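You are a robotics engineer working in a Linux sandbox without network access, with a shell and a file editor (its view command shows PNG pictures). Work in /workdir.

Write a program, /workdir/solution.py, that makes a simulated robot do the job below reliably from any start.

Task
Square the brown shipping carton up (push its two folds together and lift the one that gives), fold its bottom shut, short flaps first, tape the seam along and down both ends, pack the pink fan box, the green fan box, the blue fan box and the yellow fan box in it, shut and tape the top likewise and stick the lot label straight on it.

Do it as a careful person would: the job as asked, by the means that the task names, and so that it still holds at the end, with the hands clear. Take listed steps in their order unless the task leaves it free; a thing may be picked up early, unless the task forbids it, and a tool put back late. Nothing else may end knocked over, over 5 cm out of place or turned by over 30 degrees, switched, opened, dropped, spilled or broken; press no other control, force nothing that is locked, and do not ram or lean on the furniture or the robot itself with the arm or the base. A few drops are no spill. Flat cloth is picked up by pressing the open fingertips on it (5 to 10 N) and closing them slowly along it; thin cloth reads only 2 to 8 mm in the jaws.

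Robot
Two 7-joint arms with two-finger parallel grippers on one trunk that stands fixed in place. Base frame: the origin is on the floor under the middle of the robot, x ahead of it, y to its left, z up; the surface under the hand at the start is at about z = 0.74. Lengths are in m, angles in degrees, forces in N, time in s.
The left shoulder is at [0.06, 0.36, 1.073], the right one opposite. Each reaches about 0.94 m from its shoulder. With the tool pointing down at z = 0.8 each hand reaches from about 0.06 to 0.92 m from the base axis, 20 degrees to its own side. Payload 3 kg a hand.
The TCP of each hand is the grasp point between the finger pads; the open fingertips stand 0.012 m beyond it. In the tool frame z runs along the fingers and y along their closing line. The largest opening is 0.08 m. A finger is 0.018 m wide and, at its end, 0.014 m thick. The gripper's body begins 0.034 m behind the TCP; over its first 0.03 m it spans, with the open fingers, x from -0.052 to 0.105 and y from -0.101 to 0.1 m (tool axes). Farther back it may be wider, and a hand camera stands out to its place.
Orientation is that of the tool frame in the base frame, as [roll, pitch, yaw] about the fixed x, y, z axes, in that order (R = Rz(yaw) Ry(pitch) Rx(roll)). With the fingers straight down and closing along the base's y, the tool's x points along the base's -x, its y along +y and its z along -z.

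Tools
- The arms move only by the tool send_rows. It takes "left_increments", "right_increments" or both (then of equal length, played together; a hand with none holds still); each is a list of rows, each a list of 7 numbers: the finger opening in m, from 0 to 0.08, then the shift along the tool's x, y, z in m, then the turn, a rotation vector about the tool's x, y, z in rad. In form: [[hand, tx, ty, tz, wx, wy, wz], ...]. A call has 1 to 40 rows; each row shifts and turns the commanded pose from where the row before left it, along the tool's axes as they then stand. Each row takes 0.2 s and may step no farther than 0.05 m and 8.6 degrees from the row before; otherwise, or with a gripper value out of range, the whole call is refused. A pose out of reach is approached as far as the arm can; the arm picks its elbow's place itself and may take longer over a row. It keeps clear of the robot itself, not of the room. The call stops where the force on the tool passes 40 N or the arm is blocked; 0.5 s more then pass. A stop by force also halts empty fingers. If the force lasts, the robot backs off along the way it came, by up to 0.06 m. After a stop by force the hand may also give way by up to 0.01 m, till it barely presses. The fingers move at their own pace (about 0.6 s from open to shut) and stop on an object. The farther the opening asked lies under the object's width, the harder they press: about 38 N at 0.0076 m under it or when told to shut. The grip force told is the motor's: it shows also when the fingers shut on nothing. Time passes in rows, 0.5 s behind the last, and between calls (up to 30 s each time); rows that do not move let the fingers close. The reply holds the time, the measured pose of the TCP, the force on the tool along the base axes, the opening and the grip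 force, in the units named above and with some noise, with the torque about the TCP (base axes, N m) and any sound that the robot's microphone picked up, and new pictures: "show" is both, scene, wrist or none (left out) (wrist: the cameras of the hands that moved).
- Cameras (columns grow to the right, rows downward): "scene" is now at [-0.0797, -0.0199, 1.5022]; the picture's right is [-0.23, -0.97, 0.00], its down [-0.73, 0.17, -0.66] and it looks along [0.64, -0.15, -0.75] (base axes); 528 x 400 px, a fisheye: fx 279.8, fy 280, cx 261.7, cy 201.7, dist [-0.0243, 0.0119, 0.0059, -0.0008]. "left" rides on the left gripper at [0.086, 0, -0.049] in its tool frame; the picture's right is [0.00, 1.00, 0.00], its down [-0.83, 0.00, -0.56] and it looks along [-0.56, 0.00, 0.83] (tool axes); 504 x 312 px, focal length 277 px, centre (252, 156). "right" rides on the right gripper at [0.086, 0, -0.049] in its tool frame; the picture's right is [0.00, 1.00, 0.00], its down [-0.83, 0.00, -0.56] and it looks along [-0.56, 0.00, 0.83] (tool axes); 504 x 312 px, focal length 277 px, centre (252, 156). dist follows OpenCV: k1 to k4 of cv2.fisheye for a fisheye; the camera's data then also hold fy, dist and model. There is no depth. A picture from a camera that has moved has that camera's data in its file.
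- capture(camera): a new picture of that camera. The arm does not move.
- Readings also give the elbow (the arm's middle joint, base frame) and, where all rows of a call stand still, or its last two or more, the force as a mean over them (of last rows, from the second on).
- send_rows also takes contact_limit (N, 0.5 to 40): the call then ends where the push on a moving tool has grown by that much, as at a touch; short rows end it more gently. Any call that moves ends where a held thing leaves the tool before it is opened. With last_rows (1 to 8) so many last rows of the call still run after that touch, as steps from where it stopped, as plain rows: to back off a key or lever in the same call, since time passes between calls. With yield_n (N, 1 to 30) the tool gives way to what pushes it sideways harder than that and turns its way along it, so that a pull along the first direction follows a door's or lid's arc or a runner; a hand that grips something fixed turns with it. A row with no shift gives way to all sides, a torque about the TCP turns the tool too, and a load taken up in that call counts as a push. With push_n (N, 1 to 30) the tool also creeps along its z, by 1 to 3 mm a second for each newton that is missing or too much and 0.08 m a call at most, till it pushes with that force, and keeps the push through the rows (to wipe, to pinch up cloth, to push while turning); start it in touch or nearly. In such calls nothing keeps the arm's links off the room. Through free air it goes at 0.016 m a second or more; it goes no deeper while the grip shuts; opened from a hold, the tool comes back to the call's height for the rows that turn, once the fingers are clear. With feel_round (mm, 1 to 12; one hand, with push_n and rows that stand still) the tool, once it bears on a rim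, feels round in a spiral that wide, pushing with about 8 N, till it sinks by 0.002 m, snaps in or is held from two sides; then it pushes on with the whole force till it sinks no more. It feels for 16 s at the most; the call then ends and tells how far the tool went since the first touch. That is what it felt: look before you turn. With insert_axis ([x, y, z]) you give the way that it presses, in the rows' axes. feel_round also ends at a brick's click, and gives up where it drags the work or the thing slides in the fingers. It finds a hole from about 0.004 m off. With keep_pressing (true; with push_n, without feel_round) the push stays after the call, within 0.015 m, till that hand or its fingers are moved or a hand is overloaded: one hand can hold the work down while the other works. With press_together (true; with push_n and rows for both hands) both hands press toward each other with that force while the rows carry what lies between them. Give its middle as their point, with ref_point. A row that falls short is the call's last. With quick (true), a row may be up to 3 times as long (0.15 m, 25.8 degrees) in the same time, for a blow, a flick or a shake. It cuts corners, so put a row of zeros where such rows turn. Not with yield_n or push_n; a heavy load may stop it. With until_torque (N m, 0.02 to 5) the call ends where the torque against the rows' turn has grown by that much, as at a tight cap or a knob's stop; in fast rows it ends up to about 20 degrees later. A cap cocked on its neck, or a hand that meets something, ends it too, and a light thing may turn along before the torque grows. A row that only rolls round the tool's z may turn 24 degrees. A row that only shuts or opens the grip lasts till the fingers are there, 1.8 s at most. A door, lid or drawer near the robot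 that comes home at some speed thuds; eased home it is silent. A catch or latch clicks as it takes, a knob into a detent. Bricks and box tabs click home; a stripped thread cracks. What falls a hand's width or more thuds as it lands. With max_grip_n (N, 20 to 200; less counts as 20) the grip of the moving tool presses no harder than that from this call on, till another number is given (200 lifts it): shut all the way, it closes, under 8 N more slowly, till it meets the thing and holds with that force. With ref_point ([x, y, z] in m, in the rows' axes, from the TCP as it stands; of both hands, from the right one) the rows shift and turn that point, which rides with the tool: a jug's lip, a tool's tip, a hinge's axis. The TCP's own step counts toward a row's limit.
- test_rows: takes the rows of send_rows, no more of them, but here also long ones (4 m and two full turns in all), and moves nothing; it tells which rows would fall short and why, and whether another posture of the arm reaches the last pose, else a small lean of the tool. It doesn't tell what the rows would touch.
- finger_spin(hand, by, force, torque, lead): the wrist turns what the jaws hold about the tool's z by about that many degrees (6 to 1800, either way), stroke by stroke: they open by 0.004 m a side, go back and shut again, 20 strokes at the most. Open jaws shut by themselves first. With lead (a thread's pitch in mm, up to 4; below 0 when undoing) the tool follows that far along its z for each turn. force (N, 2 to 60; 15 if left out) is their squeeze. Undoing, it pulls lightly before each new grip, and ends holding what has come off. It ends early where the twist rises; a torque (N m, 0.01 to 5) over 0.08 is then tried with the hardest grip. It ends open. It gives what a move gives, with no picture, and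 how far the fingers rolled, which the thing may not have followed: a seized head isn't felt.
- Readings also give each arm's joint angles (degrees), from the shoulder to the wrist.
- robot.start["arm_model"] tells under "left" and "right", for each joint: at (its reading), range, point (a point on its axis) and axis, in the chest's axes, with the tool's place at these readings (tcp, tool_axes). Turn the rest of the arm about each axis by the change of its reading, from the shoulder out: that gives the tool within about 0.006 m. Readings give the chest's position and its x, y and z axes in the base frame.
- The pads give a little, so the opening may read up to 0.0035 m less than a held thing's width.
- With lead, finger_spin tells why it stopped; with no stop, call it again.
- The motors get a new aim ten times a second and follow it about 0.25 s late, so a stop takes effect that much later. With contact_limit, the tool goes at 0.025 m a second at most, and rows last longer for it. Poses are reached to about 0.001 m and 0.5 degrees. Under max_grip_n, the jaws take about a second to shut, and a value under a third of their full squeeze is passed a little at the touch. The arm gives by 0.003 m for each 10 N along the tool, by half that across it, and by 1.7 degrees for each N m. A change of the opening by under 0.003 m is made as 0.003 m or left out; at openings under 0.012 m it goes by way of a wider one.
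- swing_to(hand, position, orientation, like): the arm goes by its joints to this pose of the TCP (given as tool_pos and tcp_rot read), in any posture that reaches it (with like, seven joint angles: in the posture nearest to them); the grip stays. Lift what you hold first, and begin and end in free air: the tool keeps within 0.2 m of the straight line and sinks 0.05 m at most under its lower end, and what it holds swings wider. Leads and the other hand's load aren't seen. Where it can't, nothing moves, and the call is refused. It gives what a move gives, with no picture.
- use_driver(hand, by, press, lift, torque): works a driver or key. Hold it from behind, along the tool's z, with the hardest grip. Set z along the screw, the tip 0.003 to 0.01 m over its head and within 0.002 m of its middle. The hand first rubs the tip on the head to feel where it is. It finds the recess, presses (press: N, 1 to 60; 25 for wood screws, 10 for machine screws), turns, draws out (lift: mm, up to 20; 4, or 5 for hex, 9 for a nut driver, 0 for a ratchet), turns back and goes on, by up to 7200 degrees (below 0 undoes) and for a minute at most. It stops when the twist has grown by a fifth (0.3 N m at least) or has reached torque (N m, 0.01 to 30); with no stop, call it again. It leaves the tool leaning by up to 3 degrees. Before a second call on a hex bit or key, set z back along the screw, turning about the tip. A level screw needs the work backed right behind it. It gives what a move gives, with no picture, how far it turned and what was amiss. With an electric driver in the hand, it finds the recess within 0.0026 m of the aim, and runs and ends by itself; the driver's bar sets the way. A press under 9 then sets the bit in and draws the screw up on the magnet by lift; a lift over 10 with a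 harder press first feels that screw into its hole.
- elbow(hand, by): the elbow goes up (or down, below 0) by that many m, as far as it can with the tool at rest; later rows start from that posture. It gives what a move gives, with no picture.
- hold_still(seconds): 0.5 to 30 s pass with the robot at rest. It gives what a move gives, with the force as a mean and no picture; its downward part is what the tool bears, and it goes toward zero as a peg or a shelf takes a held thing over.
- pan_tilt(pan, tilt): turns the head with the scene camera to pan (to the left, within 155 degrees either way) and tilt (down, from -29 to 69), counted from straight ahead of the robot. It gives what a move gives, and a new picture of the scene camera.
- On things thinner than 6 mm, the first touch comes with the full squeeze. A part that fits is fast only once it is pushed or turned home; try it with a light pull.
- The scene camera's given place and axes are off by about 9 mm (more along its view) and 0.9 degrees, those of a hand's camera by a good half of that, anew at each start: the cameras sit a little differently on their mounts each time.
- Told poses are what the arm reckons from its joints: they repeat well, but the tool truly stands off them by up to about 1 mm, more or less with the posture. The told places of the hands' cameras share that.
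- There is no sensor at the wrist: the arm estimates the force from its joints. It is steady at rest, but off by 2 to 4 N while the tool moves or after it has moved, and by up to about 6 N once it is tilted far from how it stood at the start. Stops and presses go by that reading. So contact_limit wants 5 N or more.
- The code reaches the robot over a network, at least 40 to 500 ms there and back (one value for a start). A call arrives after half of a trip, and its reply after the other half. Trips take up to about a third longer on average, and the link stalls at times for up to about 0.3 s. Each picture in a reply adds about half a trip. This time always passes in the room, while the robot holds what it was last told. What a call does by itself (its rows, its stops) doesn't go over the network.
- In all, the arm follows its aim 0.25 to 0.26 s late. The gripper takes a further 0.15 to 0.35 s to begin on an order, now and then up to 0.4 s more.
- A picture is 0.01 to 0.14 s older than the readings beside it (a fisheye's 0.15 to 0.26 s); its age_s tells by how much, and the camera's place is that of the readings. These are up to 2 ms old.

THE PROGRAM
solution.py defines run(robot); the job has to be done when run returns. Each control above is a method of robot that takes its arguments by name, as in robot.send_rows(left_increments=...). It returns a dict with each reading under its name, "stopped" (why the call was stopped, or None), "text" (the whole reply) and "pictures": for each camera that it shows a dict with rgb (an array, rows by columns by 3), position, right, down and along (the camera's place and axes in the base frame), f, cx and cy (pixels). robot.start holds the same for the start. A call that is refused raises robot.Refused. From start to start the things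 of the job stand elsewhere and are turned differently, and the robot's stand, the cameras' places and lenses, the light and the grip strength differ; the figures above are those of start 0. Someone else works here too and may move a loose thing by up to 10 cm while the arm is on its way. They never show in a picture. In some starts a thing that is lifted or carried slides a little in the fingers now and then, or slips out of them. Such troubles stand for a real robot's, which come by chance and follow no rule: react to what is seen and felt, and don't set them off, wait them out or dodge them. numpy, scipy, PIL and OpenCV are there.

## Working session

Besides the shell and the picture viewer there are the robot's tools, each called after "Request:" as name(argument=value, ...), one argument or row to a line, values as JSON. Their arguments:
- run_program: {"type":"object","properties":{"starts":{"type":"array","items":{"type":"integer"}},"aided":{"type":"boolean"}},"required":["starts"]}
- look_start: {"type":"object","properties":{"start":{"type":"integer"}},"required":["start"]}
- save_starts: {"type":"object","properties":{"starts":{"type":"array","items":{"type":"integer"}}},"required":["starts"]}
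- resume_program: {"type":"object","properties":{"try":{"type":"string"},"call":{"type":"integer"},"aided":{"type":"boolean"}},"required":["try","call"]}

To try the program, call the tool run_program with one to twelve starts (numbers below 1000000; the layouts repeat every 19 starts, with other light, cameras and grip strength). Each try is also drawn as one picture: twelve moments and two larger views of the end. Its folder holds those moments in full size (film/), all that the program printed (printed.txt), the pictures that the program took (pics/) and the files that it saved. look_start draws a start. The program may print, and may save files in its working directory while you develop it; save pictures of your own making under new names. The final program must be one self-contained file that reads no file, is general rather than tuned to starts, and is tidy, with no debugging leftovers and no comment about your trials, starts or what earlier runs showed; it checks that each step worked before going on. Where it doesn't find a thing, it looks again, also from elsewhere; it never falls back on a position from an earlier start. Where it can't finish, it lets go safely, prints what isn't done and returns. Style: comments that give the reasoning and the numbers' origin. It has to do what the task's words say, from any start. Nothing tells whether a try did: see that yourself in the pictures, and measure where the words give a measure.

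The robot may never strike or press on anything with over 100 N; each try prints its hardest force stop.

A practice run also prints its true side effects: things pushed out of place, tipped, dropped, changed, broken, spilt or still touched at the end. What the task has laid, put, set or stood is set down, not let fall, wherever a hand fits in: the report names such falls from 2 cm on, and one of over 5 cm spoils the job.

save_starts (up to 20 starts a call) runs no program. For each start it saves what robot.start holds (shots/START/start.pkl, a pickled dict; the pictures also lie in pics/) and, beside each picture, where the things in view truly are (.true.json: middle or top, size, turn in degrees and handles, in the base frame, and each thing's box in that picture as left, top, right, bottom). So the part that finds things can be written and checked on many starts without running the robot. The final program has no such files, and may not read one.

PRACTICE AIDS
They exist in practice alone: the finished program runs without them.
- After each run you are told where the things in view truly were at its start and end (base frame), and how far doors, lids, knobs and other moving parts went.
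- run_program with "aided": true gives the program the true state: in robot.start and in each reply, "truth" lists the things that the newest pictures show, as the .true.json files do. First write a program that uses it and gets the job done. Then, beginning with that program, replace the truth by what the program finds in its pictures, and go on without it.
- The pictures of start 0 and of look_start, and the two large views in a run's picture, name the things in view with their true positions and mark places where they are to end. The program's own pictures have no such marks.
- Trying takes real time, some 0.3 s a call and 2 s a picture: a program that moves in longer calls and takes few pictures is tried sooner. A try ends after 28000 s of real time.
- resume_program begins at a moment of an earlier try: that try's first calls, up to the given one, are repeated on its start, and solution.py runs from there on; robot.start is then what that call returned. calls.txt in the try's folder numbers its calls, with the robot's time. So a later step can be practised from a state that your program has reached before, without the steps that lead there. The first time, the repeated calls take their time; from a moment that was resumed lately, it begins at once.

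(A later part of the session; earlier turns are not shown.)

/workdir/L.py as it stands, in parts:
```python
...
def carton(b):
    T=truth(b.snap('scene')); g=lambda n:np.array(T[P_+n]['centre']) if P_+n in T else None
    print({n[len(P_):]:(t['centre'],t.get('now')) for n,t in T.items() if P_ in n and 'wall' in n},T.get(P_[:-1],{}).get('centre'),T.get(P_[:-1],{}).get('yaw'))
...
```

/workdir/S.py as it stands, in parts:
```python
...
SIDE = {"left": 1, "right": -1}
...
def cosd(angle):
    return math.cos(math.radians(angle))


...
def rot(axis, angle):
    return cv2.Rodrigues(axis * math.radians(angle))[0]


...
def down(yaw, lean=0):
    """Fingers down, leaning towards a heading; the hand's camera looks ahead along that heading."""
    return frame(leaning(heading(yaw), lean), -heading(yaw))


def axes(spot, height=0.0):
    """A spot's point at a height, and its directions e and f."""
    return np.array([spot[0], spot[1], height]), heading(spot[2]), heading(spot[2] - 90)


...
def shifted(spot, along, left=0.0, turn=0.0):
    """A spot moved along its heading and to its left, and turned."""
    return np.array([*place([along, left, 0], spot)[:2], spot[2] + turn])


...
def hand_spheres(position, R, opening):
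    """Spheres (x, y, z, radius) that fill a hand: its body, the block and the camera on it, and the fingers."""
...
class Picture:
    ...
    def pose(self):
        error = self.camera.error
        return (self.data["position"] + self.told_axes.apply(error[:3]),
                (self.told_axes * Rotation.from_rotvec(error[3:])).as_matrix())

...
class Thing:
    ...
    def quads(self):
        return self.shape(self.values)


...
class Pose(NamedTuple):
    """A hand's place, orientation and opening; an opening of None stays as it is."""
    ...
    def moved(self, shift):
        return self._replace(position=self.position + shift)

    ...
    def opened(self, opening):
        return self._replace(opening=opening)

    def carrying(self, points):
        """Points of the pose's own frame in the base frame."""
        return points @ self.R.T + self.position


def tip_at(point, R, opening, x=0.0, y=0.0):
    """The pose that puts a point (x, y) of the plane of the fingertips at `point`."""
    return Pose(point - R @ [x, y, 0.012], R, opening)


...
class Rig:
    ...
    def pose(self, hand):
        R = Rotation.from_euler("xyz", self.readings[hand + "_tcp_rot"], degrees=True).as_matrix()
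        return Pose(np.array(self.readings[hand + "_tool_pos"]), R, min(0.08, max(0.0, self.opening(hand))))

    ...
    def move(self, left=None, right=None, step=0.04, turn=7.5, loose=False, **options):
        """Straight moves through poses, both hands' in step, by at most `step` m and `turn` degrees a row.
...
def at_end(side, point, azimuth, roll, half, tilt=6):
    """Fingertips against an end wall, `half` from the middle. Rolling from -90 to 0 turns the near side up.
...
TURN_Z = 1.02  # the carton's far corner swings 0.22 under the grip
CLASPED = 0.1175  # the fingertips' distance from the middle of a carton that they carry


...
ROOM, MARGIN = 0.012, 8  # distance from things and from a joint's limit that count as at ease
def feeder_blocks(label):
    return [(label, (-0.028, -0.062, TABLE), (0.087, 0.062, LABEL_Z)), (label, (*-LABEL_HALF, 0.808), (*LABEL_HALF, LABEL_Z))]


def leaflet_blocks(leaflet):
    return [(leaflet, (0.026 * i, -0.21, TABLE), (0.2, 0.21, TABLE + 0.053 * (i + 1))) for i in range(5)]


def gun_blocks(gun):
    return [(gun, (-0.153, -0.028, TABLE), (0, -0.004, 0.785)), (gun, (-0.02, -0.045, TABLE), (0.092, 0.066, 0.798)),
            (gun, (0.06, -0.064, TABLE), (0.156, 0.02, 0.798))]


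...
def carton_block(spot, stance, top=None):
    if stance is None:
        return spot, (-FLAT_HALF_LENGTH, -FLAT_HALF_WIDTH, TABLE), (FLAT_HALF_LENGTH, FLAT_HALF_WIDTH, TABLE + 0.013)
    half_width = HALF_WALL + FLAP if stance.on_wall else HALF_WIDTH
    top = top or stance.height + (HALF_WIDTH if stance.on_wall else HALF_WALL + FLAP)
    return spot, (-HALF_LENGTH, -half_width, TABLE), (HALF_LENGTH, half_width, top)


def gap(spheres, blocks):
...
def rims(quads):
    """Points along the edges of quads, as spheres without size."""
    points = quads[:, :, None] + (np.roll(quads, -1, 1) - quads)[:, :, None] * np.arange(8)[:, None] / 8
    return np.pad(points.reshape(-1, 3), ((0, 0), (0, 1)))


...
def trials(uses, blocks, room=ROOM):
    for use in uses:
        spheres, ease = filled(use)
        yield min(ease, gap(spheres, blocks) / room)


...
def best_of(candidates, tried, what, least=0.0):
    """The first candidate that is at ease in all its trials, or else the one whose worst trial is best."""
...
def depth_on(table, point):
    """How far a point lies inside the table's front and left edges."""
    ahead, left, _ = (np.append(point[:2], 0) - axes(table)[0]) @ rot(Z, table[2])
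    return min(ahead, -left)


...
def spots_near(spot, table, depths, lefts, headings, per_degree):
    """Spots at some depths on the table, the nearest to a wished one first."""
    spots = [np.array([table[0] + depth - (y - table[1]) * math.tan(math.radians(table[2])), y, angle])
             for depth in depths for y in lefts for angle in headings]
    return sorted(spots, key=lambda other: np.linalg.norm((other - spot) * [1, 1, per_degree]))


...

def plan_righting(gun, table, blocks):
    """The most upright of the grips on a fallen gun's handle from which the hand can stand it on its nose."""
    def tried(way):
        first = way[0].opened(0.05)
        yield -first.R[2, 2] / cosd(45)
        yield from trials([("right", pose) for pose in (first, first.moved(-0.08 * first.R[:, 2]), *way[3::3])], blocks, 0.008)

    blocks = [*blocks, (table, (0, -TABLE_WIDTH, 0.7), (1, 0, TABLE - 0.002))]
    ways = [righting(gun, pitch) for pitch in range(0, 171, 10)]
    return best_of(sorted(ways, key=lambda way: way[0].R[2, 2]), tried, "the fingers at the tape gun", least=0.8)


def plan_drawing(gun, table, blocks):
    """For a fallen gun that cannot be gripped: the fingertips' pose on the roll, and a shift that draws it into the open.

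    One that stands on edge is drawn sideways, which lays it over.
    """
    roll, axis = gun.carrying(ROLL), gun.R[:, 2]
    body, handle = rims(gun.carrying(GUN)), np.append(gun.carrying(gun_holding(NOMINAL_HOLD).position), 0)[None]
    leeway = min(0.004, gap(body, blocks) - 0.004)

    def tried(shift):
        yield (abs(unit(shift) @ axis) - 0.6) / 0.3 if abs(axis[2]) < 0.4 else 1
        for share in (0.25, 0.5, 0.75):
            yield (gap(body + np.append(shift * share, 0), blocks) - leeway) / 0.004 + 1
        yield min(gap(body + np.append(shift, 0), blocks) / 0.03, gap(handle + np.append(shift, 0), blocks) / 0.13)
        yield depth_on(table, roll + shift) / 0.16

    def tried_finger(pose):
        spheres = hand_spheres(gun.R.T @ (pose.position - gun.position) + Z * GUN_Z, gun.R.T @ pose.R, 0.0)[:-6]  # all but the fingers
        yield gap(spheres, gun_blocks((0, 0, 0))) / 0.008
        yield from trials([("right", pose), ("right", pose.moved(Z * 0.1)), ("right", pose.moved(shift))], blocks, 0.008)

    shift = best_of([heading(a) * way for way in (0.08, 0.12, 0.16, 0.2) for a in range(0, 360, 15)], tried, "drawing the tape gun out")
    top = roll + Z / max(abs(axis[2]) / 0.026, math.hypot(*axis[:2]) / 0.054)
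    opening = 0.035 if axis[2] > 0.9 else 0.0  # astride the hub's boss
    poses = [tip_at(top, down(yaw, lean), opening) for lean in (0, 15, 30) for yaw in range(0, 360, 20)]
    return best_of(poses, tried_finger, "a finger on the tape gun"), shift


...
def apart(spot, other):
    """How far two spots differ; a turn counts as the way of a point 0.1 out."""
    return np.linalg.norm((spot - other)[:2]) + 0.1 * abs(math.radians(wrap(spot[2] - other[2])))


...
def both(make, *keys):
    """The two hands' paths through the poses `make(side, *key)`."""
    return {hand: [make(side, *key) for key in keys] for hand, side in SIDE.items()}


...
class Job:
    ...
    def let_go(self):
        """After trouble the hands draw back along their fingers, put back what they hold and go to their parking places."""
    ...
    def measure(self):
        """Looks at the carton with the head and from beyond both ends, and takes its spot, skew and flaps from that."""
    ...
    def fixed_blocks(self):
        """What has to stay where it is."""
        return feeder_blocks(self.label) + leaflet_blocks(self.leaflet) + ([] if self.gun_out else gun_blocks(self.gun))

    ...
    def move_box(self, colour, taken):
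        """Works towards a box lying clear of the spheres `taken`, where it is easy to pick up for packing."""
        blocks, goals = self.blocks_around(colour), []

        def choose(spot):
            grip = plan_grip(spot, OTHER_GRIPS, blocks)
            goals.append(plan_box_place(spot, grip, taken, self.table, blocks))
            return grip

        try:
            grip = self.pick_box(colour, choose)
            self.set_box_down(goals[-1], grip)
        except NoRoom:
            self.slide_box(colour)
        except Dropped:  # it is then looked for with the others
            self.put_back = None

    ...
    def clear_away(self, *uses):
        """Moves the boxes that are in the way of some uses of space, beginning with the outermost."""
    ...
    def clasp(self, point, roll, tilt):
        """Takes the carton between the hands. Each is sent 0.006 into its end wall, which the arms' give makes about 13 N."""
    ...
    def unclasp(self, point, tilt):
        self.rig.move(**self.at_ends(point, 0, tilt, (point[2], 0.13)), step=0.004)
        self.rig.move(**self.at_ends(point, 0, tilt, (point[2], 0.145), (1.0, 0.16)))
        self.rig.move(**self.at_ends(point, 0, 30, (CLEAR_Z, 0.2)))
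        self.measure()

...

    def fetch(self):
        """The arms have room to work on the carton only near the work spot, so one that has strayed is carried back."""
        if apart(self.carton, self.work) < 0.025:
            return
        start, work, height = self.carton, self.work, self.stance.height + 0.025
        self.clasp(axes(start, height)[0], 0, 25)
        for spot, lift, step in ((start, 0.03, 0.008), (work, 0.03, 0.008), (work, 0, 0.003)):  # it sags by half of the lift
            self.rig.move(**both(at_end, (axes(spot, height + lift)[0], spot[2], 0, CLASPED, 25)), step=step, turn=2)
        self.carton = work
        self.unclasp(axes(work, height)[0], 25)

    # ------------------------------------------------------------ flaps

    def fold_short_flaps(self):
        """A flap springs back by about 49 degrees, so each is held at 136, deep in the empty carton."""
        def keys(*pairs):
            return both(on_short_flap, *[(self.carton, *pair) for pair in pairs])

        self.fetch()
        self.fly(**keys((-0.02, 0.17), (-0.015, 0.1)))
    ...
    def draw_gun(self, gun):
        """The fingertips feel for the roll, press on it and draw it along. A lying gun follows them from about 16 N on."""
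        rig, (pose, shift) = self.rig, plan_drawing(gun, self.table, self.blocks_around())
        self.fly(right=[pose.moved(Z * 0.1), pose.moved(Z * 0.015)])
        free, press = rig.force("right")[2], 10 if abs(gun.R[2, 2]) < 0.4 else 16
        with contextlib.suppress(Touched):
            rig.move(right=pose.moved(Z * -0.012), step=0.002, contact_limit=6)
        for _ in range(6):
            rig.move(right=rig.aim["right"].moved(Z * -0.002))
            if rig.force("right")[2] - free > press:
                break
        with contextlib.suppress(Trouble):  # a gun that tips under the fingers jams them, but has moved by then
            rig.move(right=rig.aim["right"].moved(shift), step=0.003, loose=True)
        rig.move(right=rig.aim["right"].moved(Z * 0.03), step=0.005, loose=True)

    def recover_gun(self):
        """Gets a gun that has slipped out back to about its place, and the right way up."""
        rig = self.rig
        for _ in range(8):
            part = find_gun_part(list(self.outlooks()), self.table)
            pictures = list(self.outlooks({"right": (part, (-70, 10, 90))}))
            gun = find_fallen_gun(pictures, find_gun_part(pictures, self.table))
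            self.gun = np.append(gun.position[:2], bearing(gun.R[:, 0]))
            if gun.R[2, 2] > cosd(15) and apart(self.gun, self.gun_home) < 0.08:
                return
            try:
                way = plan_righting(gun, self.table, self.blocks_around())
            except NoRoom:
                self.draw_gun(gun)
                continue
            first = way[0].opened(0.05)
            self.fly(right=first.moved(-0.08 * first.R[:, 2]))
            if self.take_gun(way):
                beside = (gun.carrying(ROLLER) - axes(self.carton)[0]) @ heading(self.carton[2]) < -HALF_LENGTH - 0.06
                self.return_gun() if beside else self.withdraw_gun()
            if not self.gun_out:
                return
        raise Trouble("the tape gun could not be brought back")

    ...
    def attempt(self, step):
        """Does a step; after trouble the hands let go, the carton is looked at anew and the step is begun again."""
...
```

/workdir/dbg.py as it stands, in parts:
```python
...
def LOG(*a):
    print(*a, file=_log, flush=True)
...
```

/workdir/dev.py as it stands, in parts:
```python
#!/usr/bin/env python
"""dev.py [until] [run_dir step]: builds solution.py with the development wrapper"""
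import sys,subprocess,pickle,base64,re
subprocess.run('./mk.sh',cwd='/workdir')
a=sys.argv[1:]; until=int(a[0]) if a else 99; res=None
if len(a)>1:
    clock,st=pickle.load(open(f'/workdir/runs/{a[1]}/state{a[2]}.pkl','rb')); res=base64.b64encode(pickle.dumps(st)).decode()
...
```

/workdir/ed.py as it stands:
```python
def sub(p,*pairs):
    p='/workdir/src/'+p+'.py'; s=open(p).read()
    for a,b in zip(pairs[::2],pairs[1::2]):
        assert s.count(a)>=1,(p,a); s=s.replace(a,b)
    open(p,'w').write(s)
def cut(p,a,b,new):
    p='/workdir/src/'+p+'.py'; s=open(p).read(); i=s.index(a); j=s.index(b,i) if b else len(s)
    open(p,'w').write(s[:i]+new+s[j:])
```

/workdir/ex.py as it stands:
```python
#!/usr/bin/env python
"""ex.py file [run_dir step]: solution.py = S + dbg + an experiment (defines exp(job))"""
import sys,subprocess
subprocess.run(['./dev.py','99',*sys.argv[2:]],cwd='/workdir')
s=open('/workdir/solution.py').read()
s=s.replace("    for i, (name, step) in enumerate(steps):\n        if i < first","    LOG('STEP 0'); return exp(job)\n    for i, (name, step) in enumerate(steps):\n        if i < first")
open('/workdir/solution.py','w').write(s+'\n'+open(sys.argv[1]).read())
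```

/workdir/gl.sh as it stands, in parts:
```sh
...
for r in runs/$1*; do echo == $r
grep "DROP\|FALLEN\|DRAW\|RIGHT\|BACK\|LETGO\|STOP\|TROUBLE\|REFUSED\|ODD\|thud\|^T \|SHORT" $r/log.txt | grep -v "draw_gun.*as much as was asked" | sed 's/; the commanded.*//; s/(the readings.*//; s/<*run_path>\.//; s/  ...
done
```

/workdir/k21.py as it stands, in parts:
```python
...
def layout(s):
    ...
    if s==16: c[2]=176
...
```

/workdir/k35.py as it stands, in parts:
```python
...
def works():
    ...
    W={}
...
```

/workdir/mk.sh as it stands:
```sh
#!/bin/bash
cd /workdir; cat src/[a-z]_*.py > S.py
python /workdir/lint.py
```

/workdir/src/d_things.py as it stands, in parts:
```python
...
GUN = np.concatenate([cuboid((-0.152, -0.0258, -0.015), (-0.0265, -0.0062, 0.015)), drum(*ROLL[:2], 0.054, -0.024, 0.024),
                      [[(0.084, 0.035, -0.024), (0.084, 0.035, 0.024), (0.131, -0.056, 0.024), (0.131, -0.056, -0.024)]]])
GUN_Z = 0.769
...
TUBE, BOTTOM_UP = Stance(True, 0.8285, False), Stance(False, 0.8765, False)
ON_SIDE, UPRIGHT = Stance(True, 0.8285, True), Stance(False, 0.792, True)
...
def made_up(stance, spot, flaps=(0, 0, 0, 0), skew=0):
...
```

Request:
resume_program(
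  try="109_start41",
  call=131,
  aided=true,
)

```text
start 41: the program ran to its end; ended at 2260 s after 1024 calls; force stops 13, the hardest at 98 N; side effects: none; picture: runs/114_start41/film.png
truly, at the start (base frame, m): brown shipping carton middle [0.512, -0.11, 0.742], turned -93.0 degrees; pink fan box middle [0.436, 0.089, 0.759], turned 3.0 degrees; brown shipping carton inside top [0.468, -0.108, 0.828], turned -93.0 degrees; green fan box middle [0.597, 0.103, 0.759], turned -99.0 degrees; blue fan box middle [0.509, 0.209, 0.759], turned 102.0 degrees; yellow fan box middle [0.648, 0.31, 0.759], turned 150.0 degrees; lot label middle [0.684, 0.078, 0.815], turned -84.0 degrees; brown shipping carton front top flap middle [0.606, -0.115, 0.742], turned to 0.0 degrees (shut 90.0, open 0.0); brown shipping carton left top flap middle [0.604, -0.079, 0.749], turned to 0.0 degrees (shut 90.0, open 0.0); brown shipping carton back top flap middle [0.598, -0.284, 0.752], turned to 0.0 degrees (shut 90.0, open 0.0); brown shipping carton left wall middle [0.514, -0.075, 0.749], turned to 2.0 degrees (shut 90.0, open 0.0); brown shipping carton back wall middle [0.504, -0.28, 0.752], turned to 178.0 degrees (shut 90.0, open 0.0); brown shipping carton front bottom flap middle [0.418, -0.106, 0.742], turned to 0.0 degrees (shut 90.0, open 0.0); brown shipping carton left bottom flap middle [0.424, -0.071, 0.749], turned to 0.0 degrees (shut 90.0, open 0.0); brown shipping carton back bottom flap middle [0.41, -0.275, 0.752], turned to 0.0 degrees (shut 90.0, open 0.0); label feeder middle [0.71, 0.081, 0.777], turned -84.0 degrees
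truly, at the end (base frame, m): brown shipping carton middle [0.385, -0.166, 0.876], turned -98.0 degrees; pink fan box middle [0.39, 0.171, 0.759], turned 90.0 degrees; brown shipping carton inside top [0.471, -0.177, 0.921], turned -98.0 degrees; green fan box middle [0.591, 0.254, 0.759], turned -97.0 degrees; blue fan box middle [0.509, 0.209, 0.759], turned 102.0 degrees; yellow fan box middle [0.652, 0.321, 0.759], turned 144.0 degrees; lot label middle [0.684, 0.078, 0.815], turned -84.0 degrees; brown shipping carton left bottom flap middle [0.48, -0.102, 0.922], turned to 91.7 degrees (shut 90.0, open 0.0); brown shipping carton right bottom flap middle [0.462, -0.258, 0.922], turned to 91.2 degrees (shut 90.0, open 0.0); brown shipping carton left wall middle [0.487, -0.059, 0.876], turned to 88.0 degrees (shut 90.0, open 0.0); brown shipping carton right wall middle [0.455, -0.301, 0.876], turned to 88.0 degrees (shut 90.0, open 0.0); brown shipping carton front bottom flap middle [0.428, -0.171, 0.927], turned to 90.3 degrees (shut 90.0, open 0.0); brown shipping carton back bottom flap middle [0.513, -0.189, 0.927], turned to 90.3 degrees (shut 90.0, open 0.0); brown shipping carton back wall middle [0.556, -0.194, 0.876], turned to 92.0 degrees (shut 90.0, open 0.0); brown shipping carton left top flap middle [0.487, -0.059, 0.787], turned to 0.1 degrees (shut 90.0, open 0.0); brown shipping carton right top flap middle [0.455, -0.3, 0.787], turned to 1.4 degrees (shut 90.0, open 0.0)
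truly, parts that move: brown shipping carton front top flap turns from 90 (shut) to 0 (open) degrees: 0 at the start, 0 to 2 on the way, 1.7 at the end; brown shipping carton left top flap turns from 90 (shut) to 0 (open) degrees: 0 at the start, 0 to 0.1 on the way, 0.1 at the end; brown shipping carton back top flap turns from 90 (shut) to 0 (open) degrees: 0 at the start, 0 to 2.1 on the way, 0.5 at the end; brown shipping carton left wall turns from 90 (shut) to 0 (open) degrees: 2 at the start, 2 to 133.8 on the way, 88 at the end; brown shipping carton back wall turns from 90 (shut) to 0 (open) degrees: 178 at the start, 46.2 to 178 on the way, 92 at the end; brown shipping carton front bottom flap turns from 90 (shut) to 0 (open) degrees: 0 at the start, 0 to 90.3 on the way, 90.3 at the end; brown shipping carton left bottom flap turns from 90 (shut) to 0 (open) degrees: 0 at the start, 0 to 151.1 on the way, 91.7 at the end; brown shipping carton back bottom flap turns from 90 (shut) to 0 (open) degrees: 0 at the start, 0 to 90.3 on the way, 90.3 at the end
Trying again because a move ended early (stopped in row 7 (right hand): the held thing left the tool; the commanded pose is now the measured one).
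Trying again because the tape gun could not be brought back.
all steps done 2258.6
```

```bash
cd /workdir && grep -n "FALLEN\|LETGO\|STOP\|DRAW\|RIGHT\|elbow\|STEP\|REFUSED\|SHORT" runs/114_start41/log.txt | sed 's/ J\[[^]]*\]//; s/; the commanded.*//; s/stopped in //; s/(right hand)//; s/the force on the tool //; s/send_ //; s/(the readings.*//; s/ handle \[[^]]*\]//; s/ \[\[[^]]*\]\]//' | cut -c1-170 | head -60
```

```text
1:STEP 4 fold the long bottom flaps 315.7 cpu 0 carton [ 0.4725 -0.2004 79.709 ] work [ 0.468 -0.2   80.   ]
16:STEP 5 tape the bottom 361.6 cpu 1 carton [ 0.4725 -0.1981 79.7063] work [ 0.468 -0.2   80.   ]
34:  406.1 tape>measure_hold:2060 L [ 0.486 -0.113  1.128] F[-1  0  0] o0.080   STOP row 7 : the held thing left the tool
35:LETGO <run_path>.Dropped: a move ended early (row 7 : the held thing left the tool
78:FALLEN ['p018_scene'] [ 0.541 -0.353  0.766] z [ 0.08 -0.   -1.  ] | true [0.54, -0.355, 0.767] -2.0 176
79:DRAW [ 0.575 -0.371  0.805] [ 0.09  0.49 -0.87] [-0.06 -0.1   0.  ]
82:  508.0 recover_gun>draw_gun:2021 R [ 0.577 -0.371  0.815] F[ 2 -1  2] o0.000   STOP row 6 : changed by as much as was asked
88:  516.6 recover_gun>draw_gun:2027 R [ 0.559 -0.403  0.812] F[ 2 -1  1] o0.007   STOP row 15 : passed its limit at 40 N 
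123:FALLEN ['p029_scene'] [ 0.526 -0.368  0.768] z [ 0.05  0.08 -1.  ] | true [0.526, -0.372, 0.767] -5.0 176
124:DRAW [ 0.559 -0.386  0.806] [ 0.25  0.43 -0.87] [-0.06 -0.1   0.  ]
127:  605.1 recover_gun>draw_gun:2021 R [ 0.561 -0.385  0.814] F[2 0 1] o0.000   STOP row 6 : changed by as much as was asked
132:  612.7 recover_gun>draw_gun:2027 R [ 0.542 -0.419  0.816] F[2 2 1] o0.005   STOP row 15 : passed its limit at 40 N 
167:FALLEN ['p040_scene'] [ 0.529 -0.358  0.766] z [ 0.05  0.03 -1.  ] | true [0.529, -0.36, 0.767] -14.0 176
168:DRAW [ 0.558 -0.383  0.803] [ 0.25  0.43 -0.87] [-0.03 -0.12  0.  ]
171:  701.9 recover_gun>draw_gun:2021 R [ 0.561 -0.382  0.814] F[ 3 -1  3] o0.000   STOP row 5 : changed by as much as was asked
176:  709.2 recover_gun>draw_gun:2027 R [ 0.553 -0.408  0.815] F[1 0 2] o0.000   STOP row 13 : passed its limit at 43 N 
211:FALLEN ['p051_scene'] [ 0.531 -0.358  0.763] z [ 0.04 -0.01 -1.  ] | true [0.53, -0.359, 0.767] -13.0 176
212:DRAW [ 0.56  -0.383  0.801] [ 0.25  0.43 -0.87] [-0.08 -0.14  0.  ]
215:  797.0 recover_gun>draw_gun:2021 R [ 0.561 -0.383  0.814] F[1 1 3] o0.000   STOP row 5 : changed by as much as was asked
220:  804.2 recover_gun>draw_gun:2027 R [ 0.546 -0.406  0.817] F[ 0 -2  1] o0.001   STOP row 13 : passed its limit at 42 N 
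255:FALLEN ['p062_scene'] [ 0.533 -0.356  0.766] z [ 0.06  0.07 -1.  ] | true [0.53, -0.358, 0.767] -14.0 176
256:DRAW [ 0.562 -0.381  0.803] [ 0.25  0.43 -0.87] [-0.08 -0.14  0.  ]
259:  891.1 recover_gun>draw_gun:2021 R [ 0.563 -0.381  0.814] F[ 0 -2  3] o0.000   STOP row 5 : changed by as much as was asked
264:  899.5 recover_gun>draw_gun:2027 R [ 0.539 -0.42   0.816] F[ 2 -4  0] o0.010   STOP row 19 : passed its limit at 42 N 
299:FALLEN ['p073_scene'] [ 0.526 -0.365  0.767] z [ 0.04 -0.01 -1.  ] | true [0.525, -0.368, 0.767] -18.0 176
300:DRAW [ 0.554 -0.392  0.805] [ 0.25  0.43 -0.87] [-0.03 -0.12  0.  ]
303:  986.0 recover_gun>draw_gun:2021 R [ 0.555 -0.392  0.814] F[-1 -1  2] o0.000   STOP row 7 : changed by as much as was asked
308:  992.0 recover_gun>draw_gun:2027 R [ 0.554 -0.402  0.813] F[ 1 -1  3] o0.009   STOP row 7 : passed its limit at 40 N 
343:FALLEN ['p084_scene'] [ 0.526 -0.367  0.766] z [ 0.04 -0.01 -1.  ] | true [0.525, -0.369, 0.767] -14.0 176
344:DRAW [ 0.555 -0.392  0.804] [ 0.25  0.43 -0.87] [-0.06 -0.1   0.  ]
347:  1079.2 recover_gun>draw_gun:2021 R [ 0.555 -0.392  0.815] F[ 1 -2  0] o0.000   STOP row 5 : changed by as much as was asked
387:FALLEN ['p095_scene'] [ 0.521 -0.374  0.764] z [ 0.03 -0.06 -1.  ] | true [0.52, -0.374, 0.767] -18.0 176
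388:DRAW [ 0.546 -0.399  0.803] [ 0.38  0.32 -0.87] [-0.03 -0.12  0.  ]
391:  1180.3 recover_gun>draw_gun:2021 R [ 0.547 -0.401  0.814] F[ 0 -2  5] o0.000   STOP row 5 : changed by as much as was asked
396:  1191.0 recover_gun>draw_gun:2027 R [ 0.527 -0.48   0.814] F[-3 -5  9] o0.000   STOP row 31 : passed its limit at 40 N 
398:LETGO <run_path>.Trouble: the tape gun could not be brought back ['tape:2166', 'recover_gun:2052']
440:FALLEN ['p109_scene'] [ 0.505 -0.443  0.766] z [ 0.04 -0.02 -1.  ] | true [0.504, -0.444, 0.767] -21.0 176
441:DRAW [ 0.535 -0.466  0.805] [ 0.  0. -1.] [-0.06 -0.06  0.  ]
444:  1297.3 recover_gun>draw_gun:2021 R [ 0.537 -0.466  0.812] F[ 2 -2  2] o0.000   STOP row 9 : changed by as much as was asked
450:  1305.6 recover_gun>draw_gun:2027 R [ 0.516 -0.488  0.811] F[ 1 -2  2] o0.010   STOP row 14 : passed its limit at 49 N 
485:FALLEN ['p120_scene'] [ 0.483 -0.464  0.766] z [ 0.04 -0.02 -1.  ] | true [0.481, -0.464, 0.767] -24.0 176
486:DRAW [ 0.512 -0.488  0.805] [ 0.  0. -1.] [-0.02 -0.08  0.  ]
489:  1392.7 recover_gun>draw_gun:2021 R [ 0.512 -0.488  0.812] F[ 0 -2  4] o0.000   STOP row 7 : changed by as much as was asked
494:  1398.6 recover_gun>draw_gun:2027 R [ 0.511 -0.498  0.812] F[ 2 -1  2] o0.001   STOP row 7 : passed its limit at 40 N 
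529:FALLEN ['p131_scene'] [ 0.486 -0.455  0.768] z [ 0.06  0.01 -1.  ] | true [0.486, -0.455, 0.767] -37.0 176
530:DRAW [ 0.51  -0.484  0.807] [ 0.  0. -1.] [-0.02 -0.08  0.  ]
533:  1486.9 recover_gun>draw_gun:2021 R [ 0.509 -0.484  0.812] F[2 0 0] o0.000   STOP row 9 : changed by as much as was asked
540:  1495.1 recover_gun>draw_gun:2027 R [ 0.508 -0.498  0.811] F[ 2 -2  5] o0.010   STOP row 8 : passed its limit at 83 N 
575:FALLEN ['p142_scene'] [ 0.483 -0.464  0.766] z [ 0.06 -0.05 -1.  ] | true [0.482, -0.465, 0.767] -40.0 176
576:DRAW [ 0.503 -0.495  0.807] [ 0.  0. -1.] [-0.02 -0.08  0.  ]
579:  1584.0 recover_gun>draw_gun:2021 R [ 0.504 -0.496  0.812] F[ 0 -1  1] o0.000   STOP row 9 : changed by as much as was asked
584:  1590.8 recover_gun>draw_gun:2027 R [ 0.498 -0.52   0.811] F[ 2 -2  0] o0.000   STOP row 11 : passed its limit at 98 N 
619:FALLEN ['p153_scene'] [ 0.48  -0.472  0.766] z [ 0.06 -0.05 -1.  ] | true [0.479, -0.474, 0.767] -40.0 176
620:DRAW [ 0.501 -0.504  0.807] [ 0.  0. -1.] [-0.02 -0.08  0.  ]
623:  1677.9 recover_gun>draw_gun:2021 R [ 0.501 -0.505  0.812] F[2 0 3] o0.000   STOP row 9 : changed by as much as was asked
629:  1687.7 recover_gun>draw_gun:2027 R [ 0.488 -0.557  0.811] F[ 0 -4  4] o0.008   STOP row 21 : passed its limit at 77 N 
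664:FALLEN ['p164_scene'] [ 0.465 -0.521  0.766] z [ 0.03 -0.08 -1.  ] | true [0.466, -0.52, 0.767] -42.0 176
665:DRAW [ 0.484 -0.553  0.807] [ 0.  0. -1.] [-0.   -0.08  0.  ]
668:  1774.2 recover_gun>draw_gun:2021 R [ 0.484 -0.553  0.812] F[0 1 3] o0.000   STOP row 9 : changed by as much as was asked
674:  1781.4 recover_gun>draw_gun:2027 R [ 0.486 -0.568  0.811] F[ 1 -3  2] o0.001   STOP row 8 : passed its limit at 72 N 
```

View /workdir/runs/114_start41/film.png

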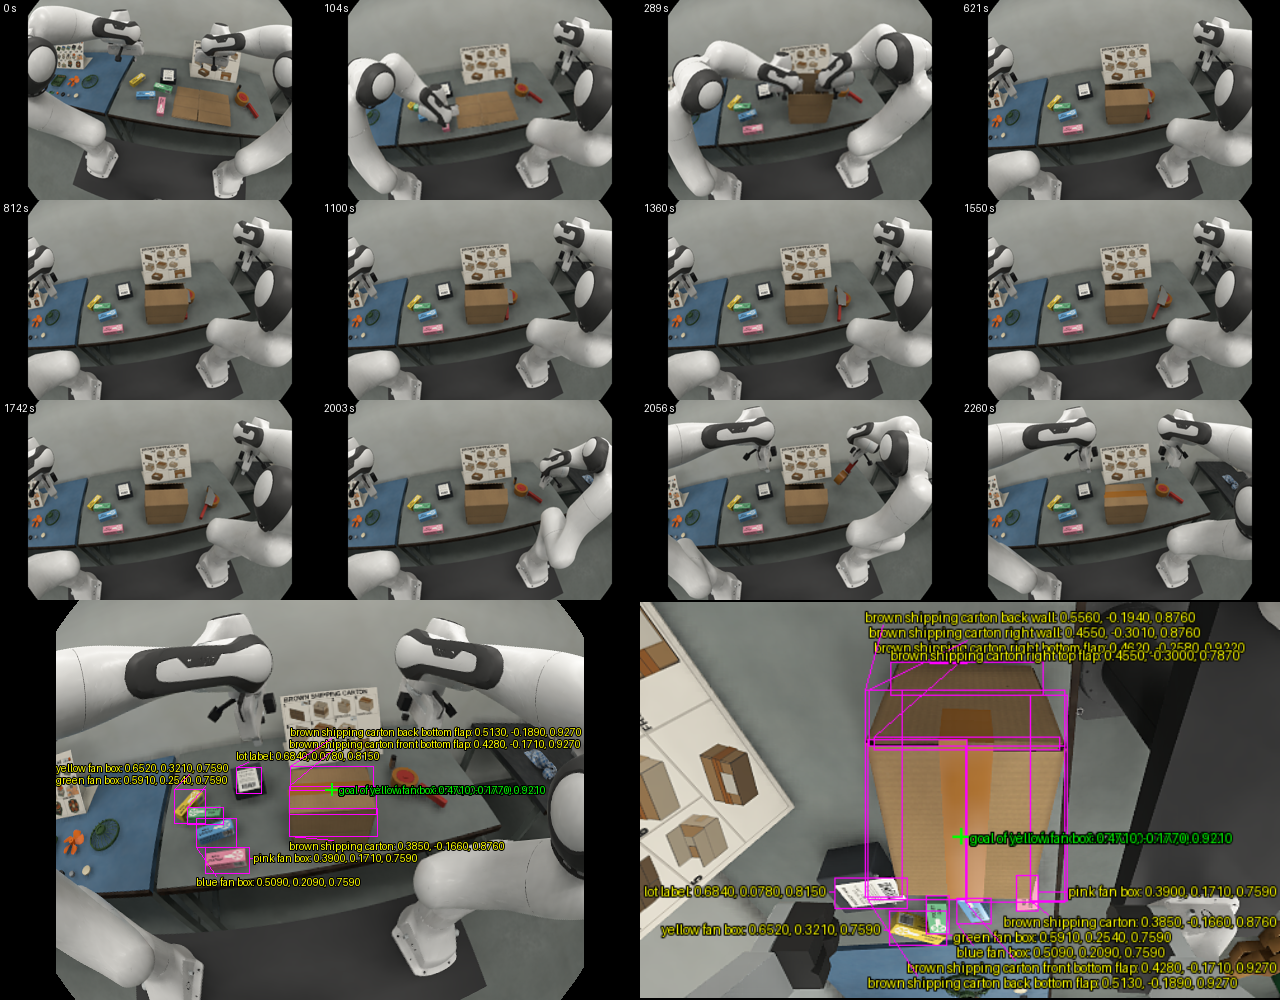

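```bash
cd /workdir && python3 - <<'E'
from ed import *
cut('f_plan','def plan_drawing(gun','    roll, axis = gun.carrying','''def gap_to_gun(spheres, gun):
    """For a gun that lies any way up."""
    return gap(np.column_stack([(spheres[:, :3] - gun.position) @ gun.R + Z * GUN_Z, spheres[:, 3]]), gun_blocks((0, 0, 0)))


def carrying_uses(spot, stance, tilt):
    for (hand, side), (lift, half) in itertools.product(SIDE.items(), ((0, 0.145), (0, CLASPED), (0.1, 0.16))):
        yield hand, at_end(side, axes(spot, stance.height + CARRY_UP + lift)[0], spot[2], 0, half, tilt)


def plan_making_way(gun, carton, stance, table, blocks):
    """Where to carry the carton to get at a gun that has fallen beside it, and the hands' tilt that clears the gun."""
    way = plan_righting(gun, table, blocks)

    def tried_tilt(tilt):
        return [min(ease, gap_to_gun(spheres, gun) / 0.01) for spheres, ease in map(filled, carrying_uses(carton, stance, tilt))]

    def tried(spot):
        yield (depth_on(table, spot) - 0.089) / 0.02
        for share in (1, 0.3, 0.6):
            yield gap(rims(made_up(stance, carton + (spot - carton) * share).quads()), blocks) / ROOM
        yield from trials(righting_uses(way), [carton_block(spot, stance)], 0.025)
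        yield from trials(carrying_uses(spot, stance, tilt), blocks)

    tilt = best_of((25, 35, 45), tried_tilt, "the hands at the carton", least=0.3)
    spots = spots_near(carton, table, np.arange(0.11, 0.2, 0.02), carton[1] + np.arange(0.04, 0.28, 0.02), [carton[2]], 0)
    return best_of(spots, tried, "the carton", least=0.3), tilt


def plan_drawing(gun, table, blocks):
    """For a fallen gun that cannot be gripped: the fingertips' pose on the roll, and a shift that draws it into the open.

    One that stands on edge is drawn sideways, which lays it over.
    """
''')
cut('f_plan','def plan_righting(gun','    blocks = [*blocks, (table','''def righting_uses(way):
    first = way[0].opened(0.05)
    return [("right", pose) for pose in (first, first.moved(-0.08 * first.R[:, 2]), *way[3::3])]


def plan_righting(gun, table, blocks):
    """The most upright of the grips on a fallen gun's handle from which the hand can stand it on its nose."""
    def tried(way):
        yield -way[0].R[2, 2] / cosd(45)
        yield from trials(righting_uses(way), blocks, 0.008)

''')
cut('f_plan','        spheres = hand_spheres(gun.R.T','        yield from trials([("right", pose), ("right", pose.moved(Z * 0.1))','''        yield gap_to_gun(hand_spheres(*pose)[:-6], gun) / 0.008  # all but the fingers
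''')
sub('f_plan','''    poses = [tip_at(top, down(yaw, lean), opening) for lean in (0, 15, 30) for yaw in range(0, 360, 20)]
''','''    leans = (30,) if axis[2] < -0.9 else (0, 15, 30)  # on its boss the gun rocks, and an upright hand is too stiff for that
    poses = [tip_at(top, down(yaw, lean), opening) for lean in leans for yaw in range(0, 360, 20)]
''')
sub('e_poses','''CLASPED = 0.1175  # the fingertips' distance from the middle of a carton that they carry
''','''CLASPED, CARRY_UP = 0.1175, 0.025  # the fingertips' distance and height from the middle of a carton that they carry
''')
cut('g_job','    def fetch(self):','    # ------------------------------------------------------------ flaps','''    def carry_carton(self, goal, tilt=25):
        start, height = self.carton, self.stance.height + CARRY_UP
        self.clasp(axes(start, height)[0], 0, tilt)
        for spot, lift, step in ((start, 0.03, 0.008), (goal, 0.03, 0.008), (goal, 0, 0.003)):  # it sags by half of the lift
            self.rig.move(**both(at_end, (axes(spot, height + lift)[0], spot[2], 0, CLASPED, tilt)), step=step, turn=2)
        self.carton = goal
        self.unclasp(axes(goal, height)[0], tilt)

    def fetch(self):
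        """The arms have room to work on the carton only near the work spot, so one that has strayed is carried back."""
        if apart(self.carton, self.work) > 0.025:
            self.carry_carton(self.work)

''')
sub('g_job','''            except NoRoom:
                self.draw_gun(gun)
                continue
''','''            except NoRoom:
                self.free_gun(gun)
                continue
''','''    def recover_gun(self):''','''    def free_gun(self, gun):
        """Makes room round a fallen gun: the carton is carried aside, or where that does not help the gun is drawn out."""
        try:
            spot, tilt = plan_making_way(gun, self.carton, self.stance, self.table, self.fixed_blocks())
        except NoRoom:
            return self.draw_gun(gun)
        passed = [rims(made_up(self.stance, self.carton + (spot - self.carton) * share).quads()) for share in (0.5, 1)]
        self.clear_away(*passed, *carrying_uses(spot, self.stance, tilt))
        self.carry_carton(spot, tilt)

    def recover_gun(self):''','''rig.move(right=rig.aim["right"].moved(shift), step=0.003, loose=True)''','''rig.move(right=rig.aim["right"].moved(shift), step=0.003, loose=True, contact_limit=20)''')
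E
./mk.sh; cat > k80.py <<'E'
from k35 import *
import time
W=works(); rng=np.random.default_rng(0)
from collections import Counter
for stance in (BOTTOM_UP,UPRIGHT):
  res=Counter(); rows=[]
  for s,w in W.items():
    tb,c,g,l,lf,B=layout(s); blocks=feeder_blocks(l)+leaflet_blocks(lf); row=''
    for k in range(6):
        for _ in range(200):
            flip=k%2==0; R=rot(Z,w[2]-90+rng.uniform(-30,50))@(rot(Y,-4)@rot(X,180) if flip else np.eye(3))
            p=axes(shifted(w,-0.12-rng.uniform(0.02,0.14),-rng.uniform(0.03,0.17)),0.768)[0]; gun=Pose(p,R)
            body=rims(gun.carrying(GUN))
            if 0<gap(body,blocks+[carton_block(w,stance)]) : break
        else: continue
        t=time.process_time()
        try: plan_righting(gun,tb,blocks+[carton_block(w,stance)]); r='R'
        except NoRoom:
            try:
                spot,tilt=plan_making_way(gun,w,stance,tb,blocks); r='M%d/%d'%(round(np.linalg.norm((spot-w)[:2])*100),tilt)
                try: plan_righting(gun,tb,blocks+[carton_block(spot,stance)])
                except NoRoom: r+='!'
            except NoRoom as e: r='x:'+str(e)[25:33]
        res[r[0]]+=1; row+=' '+r
    print(s,row,round(time.process_time()-t,1))
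  print(res)
E
python3 k80.py
```

```text
0  M11/25 R M9/25 M8/25 M9/25 M10/25 0.2
1  M8/25 M6/25 M6/25 M6/25 M6/25 M10/25 0.2
2  M8/25 M6/25 M6/25 M8/25 M6/25 M8/25 0.1
3  M4/25 M4/25 R M8/25 M8/25 M9/25 0.2
4  R M4/25 M4/25 R M10/25 M6/25 0.1
5  M11/25 R M10/25 M6/25 M8/25 M7/25 0.2
6  M4/25 R R M6/25 M8/25 M10/25 0.2
7  M4/25 M12/25 R R R R 0.0
8  R M8/25 M11/25 M10/25 M6/25 M9/25 0.1
9  M11/25 M4/25 R M6/25 M7/25 M13/25 0.2
10  M4/25 M6/25 R x:fingers  M6/25 R 0.0
11  M6/25 R M8/25 M10/25 R R 0.0
12  M6/25 M8/25 R M6/25 x:fingers  M4/25 0.1
13  M4/25 M4/25 M4/25 M6/25 M14/25 M4/25 0.1
14  R M8/25 M12/25 M4/25 R M8/25 0.1
15  R M6/25 M8/25 M6/25 R R 0.0
16  R M8/25 M12/25 M12/25 M12/25 R 0.0
17  R R M8/25 M10/25 R M4/25 0.1
18  M4/25 M4/25 M8/25 R R R 0.0
Counter({'M': 80, 'R': 32, 'x': 2})
0  M6/35 R M10/25 R M10/25 M6/25 0.1
1  M6/35 R M8/35 R M6/25 x:fingers  0.1
2  R M10/35 R R M6/25 R 0.0
3  R R R M6/25 R R 0.0
4  M6/35 M12/25 M6/35 R M7/35 M7/25 0.2
5  M11/25 R M12/25 R R R 0.0
6  M4/35 M8/25 R M6/35 M12/25 M10/25 0.1
7  M4/35 M6/25 M11/25 R M4/25 x:fingers  0.1
8  M4/35 R R M9/25 R R 0.0
9  R R M13/35 R M8/35 R 0.0
10  R R x:fingers  R M6/35 R 0.0
11  M4/35 R R M7/25 M11/25 R 0.0
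12  R R M8/35 R M8/25 M6/25 0.3
13  M8/25 R M12/25 R M6/25 R 0.0
14  M8/25 M10/25 R R M12/25 R 0.0
15  M6/25 M4/25 M12/25 R R R 0.0
16  R x:fingers  M10/25 R M14/25 R 0.0
17  M4/25 R R R R R 0.0
18  M12/25 R M4/25 R M4/25 R 0.0
Counter({'R': 58, 'M': 52, 'x': 4})
```

```bash
cd /workdir && cat > x74.py <<'E'
def exp(job):
    job.gun_out = True
    job.let_go(); job.measure()
    try: job.attempt(job.tape)
    except Trouble as t: LOG('TROUBLE', t)
E
cat >> dbg.py <<'E'
_pm = plan_making_way
def plan_making_way(*a):
    r = _pm(*a); LOG('MAKEWAY', r); return r
E
./ex.py x74.py 109_start41 5; awk '$2>404 && $2<412' runs/114_start41/calls.txt; awk '$2>1090 && $2<1095' runs/113_start55/calls.txt
cat > gl.sh <<'E'
#!/bin/bash
for r in runs/$1_*; do echo "== $r"; grep -h "FALLEN\|LETGO\|STOP\|DRAW\|RIGHT\|MAKEWAY\|elbow\|REFUSED\|SHORT\|BACK\|DROP\|TROUBLE" $r/log.txt | grep -v "as much as was asked" | sed 's/; the commanded.*//; s/stopped in //; s/(right hand)//; s/the force on the tool //; s/send_ //; s/(the readings.*//; s/ handle \[[^]]*\]//; s/ \[\[[^]]*\]\]//' | uniq | cut -c1-${2:-170} | head -${3:-30}; done
E
```

```text
call ['146', '359.0', 's', 'send_rows'] 359.0
168 406.1 s send_rows
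169 407.7 s send_rows
170 410.6 s swing_to
171 411.6 s send_rows
531 1091.6 s send_rows
532 1093.0 s send_rows
```

Request:
resume_program(
  try="114_start41",
  call=169,
  aided=true,
)

```text
start 41: the program ran to its end; ended at 742 s after 204 calls; force stops 0; side effects: pk gun on the floor; picture: runs/115_start41/film.png
truly, at the start (base frame, m): brown shipping carton middle [0.512, -0.11, 0.742], turned -93.0 degrees; pink fan box middle [0.436, 0.089, 0.759], turned 3.0 degrees; brown shipping carton inside top [0.468, -0.108, 0.828], turned -93.0 degrees; green fan box middle [0.597, 0.103, 0.759], turned -99.0 degrees; blue fan box middle [0.509, 0.209, 0.759], turned 102.0 degrees; yellow fan box middle [0.648, 0.31, 0.759], turned 150.0 degrees; lot label middle [0.684, 0.078, 0.815], turned -84.0 degrees; brown shipping carton front top flap middle [0.606, -0.115, 0.742], turned to 0.0 degrees (shut 90.0, open 0.0); brown shipping carton left top flap middle [0.604, -0.079, 0.749], turned to 0.0 degrees (shut 90.0, open 0.0); brown shipping carton back top flap middle [0.598, -0.284, 0.752], turned to 0.0 degrees (shut 90.0, open 0.0); brown shipping carton left wall middle [0.514, -0.075, 0.749], turned to 2.0 degrees (shut 90.0, open 0.0); brown shipping carton back wall middle [0.504, -0.28, 0.752], turned to 178.0 degrees (shut 90.0, open 0.0); brown shipping carton front bottom flap middle [0.418, -0.106, 0.742], turned to 0.0 degrees (shut 90.0, open 0.0); brown shipping carton left bottom flap middle [0.424, -0.071, 0.749], turned to 0.0 degrees (shut 90.0, open 0.0); brown shipping carton back bottom flap middle [0.41, -0.275, 0.752], turned to 0.0 degrees (shut 90.0, open 0.0); label feeder middle [0.71, 0.081, 0.777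], turned -84.0 degrees
truly, at the end (base frame, m): brown shipping carton middle [0.387, -0.18, 0.876], turned -100.0 degrees; pink fan box middle [0.39, 0.171, 0.759], turned 90.0 degrees; green fan box middle [0.591, 0.254, 0.759], turned -97.0 degrees; blue fan box middle [0.509, 0.209, 0.759], turned 102.0 degrees; yellow fan box middle [0.652, 0.321, 0.759], turned 144.0 degrees; lot label middle [0.684, 0.078, 0.815], turned -84.0 degrees; brown shipping carton right wall middle [0.45, -0.318, 0.876], turned to 88.3 degrees (shut 90.0, open 0.0); brown shipping carton right bottom flap middle [0.459, -0.276, 0.922], turned to 91.4 degrees (shut 90.0, open 0.0); brown shipping carton front bottom flap middle [0.418, -0.186, 0.957], turned to 46.4 degrees (shut 90.0, open 0.0)
truly, parts that move: brown shipping carton front top flap turns from 90 (shut) to 0 (open) degrees: 0 at the start, 0 to 1.2 on the way, 0.7 at the end; brown shipping carton left top flap turns from 90 (shut) to 0 (open) degrees: 0 at the start, 0 to 0 on the way, 0 at the end; brown shipping carton back top flap turns from 90 (shut) to 0 (open) degrees: 0 at the start, 0 to 2.1 on the way, 1.5 at the end; brown shipping carton left wall turns from 90 (shut) to 0 (open) degrees: 2 at the start, 2 to 90.4 on the way, 88.3 at the end; brown shipping carton back wall turns from 90 (shut) to 0 (open) degrees: 178 at the start, 89.6 to 178 on the way, 91.7 at the end; brown shipping carton front bottom flap turns from 90 (shut) to 0 (open) degrees: 0 at the start, 0 to 79.7 on the way, 46.4 at the end; brown shipping carton left bottom flap turns from 90 (shut) to 0 (open) degrees: 0 at the start, 0 to 92.1 on the way, 92 at the end; brown shipping carton back bottom flap turns from 90 (shut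) to 0 (open) degrees: 0 at the start, 0 to 81 on the way, 47.2 at the end
Trying again because the tape gun was not found.
Trying again because the tape gun was not found.
Trying again because the tape gun was not found.
```

```bash
cd /workdir && ./gl.sh 115; ./ex.py x74.py 113_start55 14
```

```text
== runs/115_start41
LETGO NoneType: None []
FALLEN not found [ 0.81  -0.376  0.814] None
LETGO <run_path>.Trouble: the tape gun was not found ['tape:2211', 'recover_gun:2081', 'find_fallen_gun:2503']
FALLEN not found [ 0.798 -0.376  0.814] None
LETGO <run_path>.Trouble: the tape gun was not found ['tape:2211', 'recover_gun:2081', 'find_fallen_gun:2503']
FALLEN not found [ 0.834 -0.424  0.769] None
LETGO <run_path>.Trouble: the tape gun was not found ['tape:2211', 'recover_gun:2081', 'find_fallen_gun:2503']
FALLEN not found [ 0.798 -0.376  0.814] None
LETGO <run_path>.Trouble: the tape gun was not found ['tape:2211', 'recover_gun:2081', 'find_fallen_gun:2503']
TROUBLE the tape gun was not found
call ['511', '1060.2', 's', 'send_rows'] 1060.2
```

Request:
resume_program(
  try="113_start55",
  call=532,
  aided=true,
)

```text
start 55: the program ran to its end; ended at 1385 s after 204 calls; force stops 0; side effects: pk gun on the floor; picture: runs/116_start55/film.png
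truly, at the start (base frame, m): brown shipping carton middle [0.63, -0.227, 0.742], turned -88.0 degrees; pink fan box middle [0.515, -0.003, 0.759], turned 30.0 degrees; brown shipping carton inside top [0.585, -0.229, 0.828], turned -88.0 degrees; green fan box middle [0.585, 0.134, 0.759], turned -2.0 degrees; blue fan box middle [0.63, 0.252, 0.759], turned 162.0 degrees; yellow fan box middle [0.833, 0.141, 0.759], turned -14.0 degrees; lot label middle [0.761, -0.011, 0.815], turned -116.0 degrees; brown shipping carton front bottom flap middle [0.536, -0.231, 0.742], turned to 0.0 degrees (shut 90.0, open 0.0); brown shipping carton left bottom flap middle [0.538, -0.196, 0.749], turned to 0.0 degrees (shut 90.0, open 0.0); brown shipping carton back bottom flap middle [0.543, -0.401, 0.752], turned to 0.0 degrees (shut 90.0, open 0.0); brown shipping carton left wall middle [0.628, -0.192, 0.749], turned to 2.0 degrees (shut 90.0, open 0.0); brown shipping carton back wall middle [0.636, -0.397, 0.752], turned to 178.0 degrees (shut 90.0, open 0.0); label feeder middle [0.785, -0.022, 0.777], turned -116.0 degrees; brown shipping carton left top flap middle [0.718, -0.189, 0.749], turned to 0.0 degrees (shut 90.0, open 0.0); brown shipping carton front top flap middle [0.723, -0.223, 0.742], turned to 0.0 degrees (shut 90.0, open 0.0); brown shipping carton back top flap middle [0.73, -0.393, 0.752], turned to 0.0 degrees (shut 90.0, open 0.0)
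truly, at the end (base frame, m): brown shipping carton middle [0.605, -0.204, 0.792], turned -106.0 degrees; green fan box middle [0.554, -0.096, 0.766], turned -9.0 degrees; yellow fan box middle [0.536, -0.156, 0.765], turned -15.0 degrees; lot label middle [0.761, -0.011, 0.815], turned -116.0 degrees
truly, parts that move: brown shipping carton front bottom flap turns from 90 (shut) to 0 (open) degrees: 0 at the start, 0 to 90.1 on the way, 90.1 at the end; brown shipping carton left bottom flap turns from 90 (shut) to 0 (open) degrees: 0 at the start, 0 to 89.9 on the way, 89.8 at the end; brown shipping carton back bottom flap turns from 90 (shut) to 0 (open) degrees: 0 at the start, 0 to 90.1 on the way, 90.1 at the end; brown shipping carton left wall turns from 90 (shut) to 0 (open) degrees: 2 at the start, 2 to 89 on the way, 88.9 at the end; brown shipping carton back wall turns from 90 (shut) to 0 (open) degrees: 178 at the start, 91 to 178 on the way, 91.1 at the end; brown shipping carton left top flap turns from 90 (shut) to 0 (open) degrees: 0 at the start, 0 to 90 on the way, 88.2 at the end; brown shipping carton front top flap turns from 90 (shut) to 0 (open) degrees: 0 at the start, 0 to 90.3 on the way, 52.3 at the end; brown shipping carton back top flap turns from 90 (shut) to 0 (open) degrees: 0 at the start, 0 to 81 on the way, 46.3 at the end
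Trying again because the tape gun was not found.
Trying again because the tape gun was not found.
Trying again because the tape gun was not found.
```

```bash
cd /workdir && ./gl.sh 116
```

```text
== runs/116_start55
LETGO NoneType: None []
FALLEN not found [ 0.524 -0.176  0.889] None
LETGO <run_path>.Trouble: the tape gun was not found ['tape:2211', 'recover_gun:2081', 'find_fallen_gun:2503']
FALLEN not found [ 0.524 -0.212  0.874] None
LETGO <run_path>.Trouble: the tape gun was not found ['tape:2211', 'recover_gun:2081', 'find_fallen_gun:2503']
FALLEN not found [ 0.884 -0.284  0.784] None
LETGO <run_path>.Trouble: the tape gun was not found ['tape:2211', 'recover_gun:2081', 'find_fallen_gun:2503']
FALLEN not found [ 0.944 -0.296  0.874] None
LETGO <run_path>.Trouble: the tape gun was not found ['tape:2211', 'recover_gun:2081', 'find_fallen_gun:2503']
TROUBLE the tape gun was not found
```

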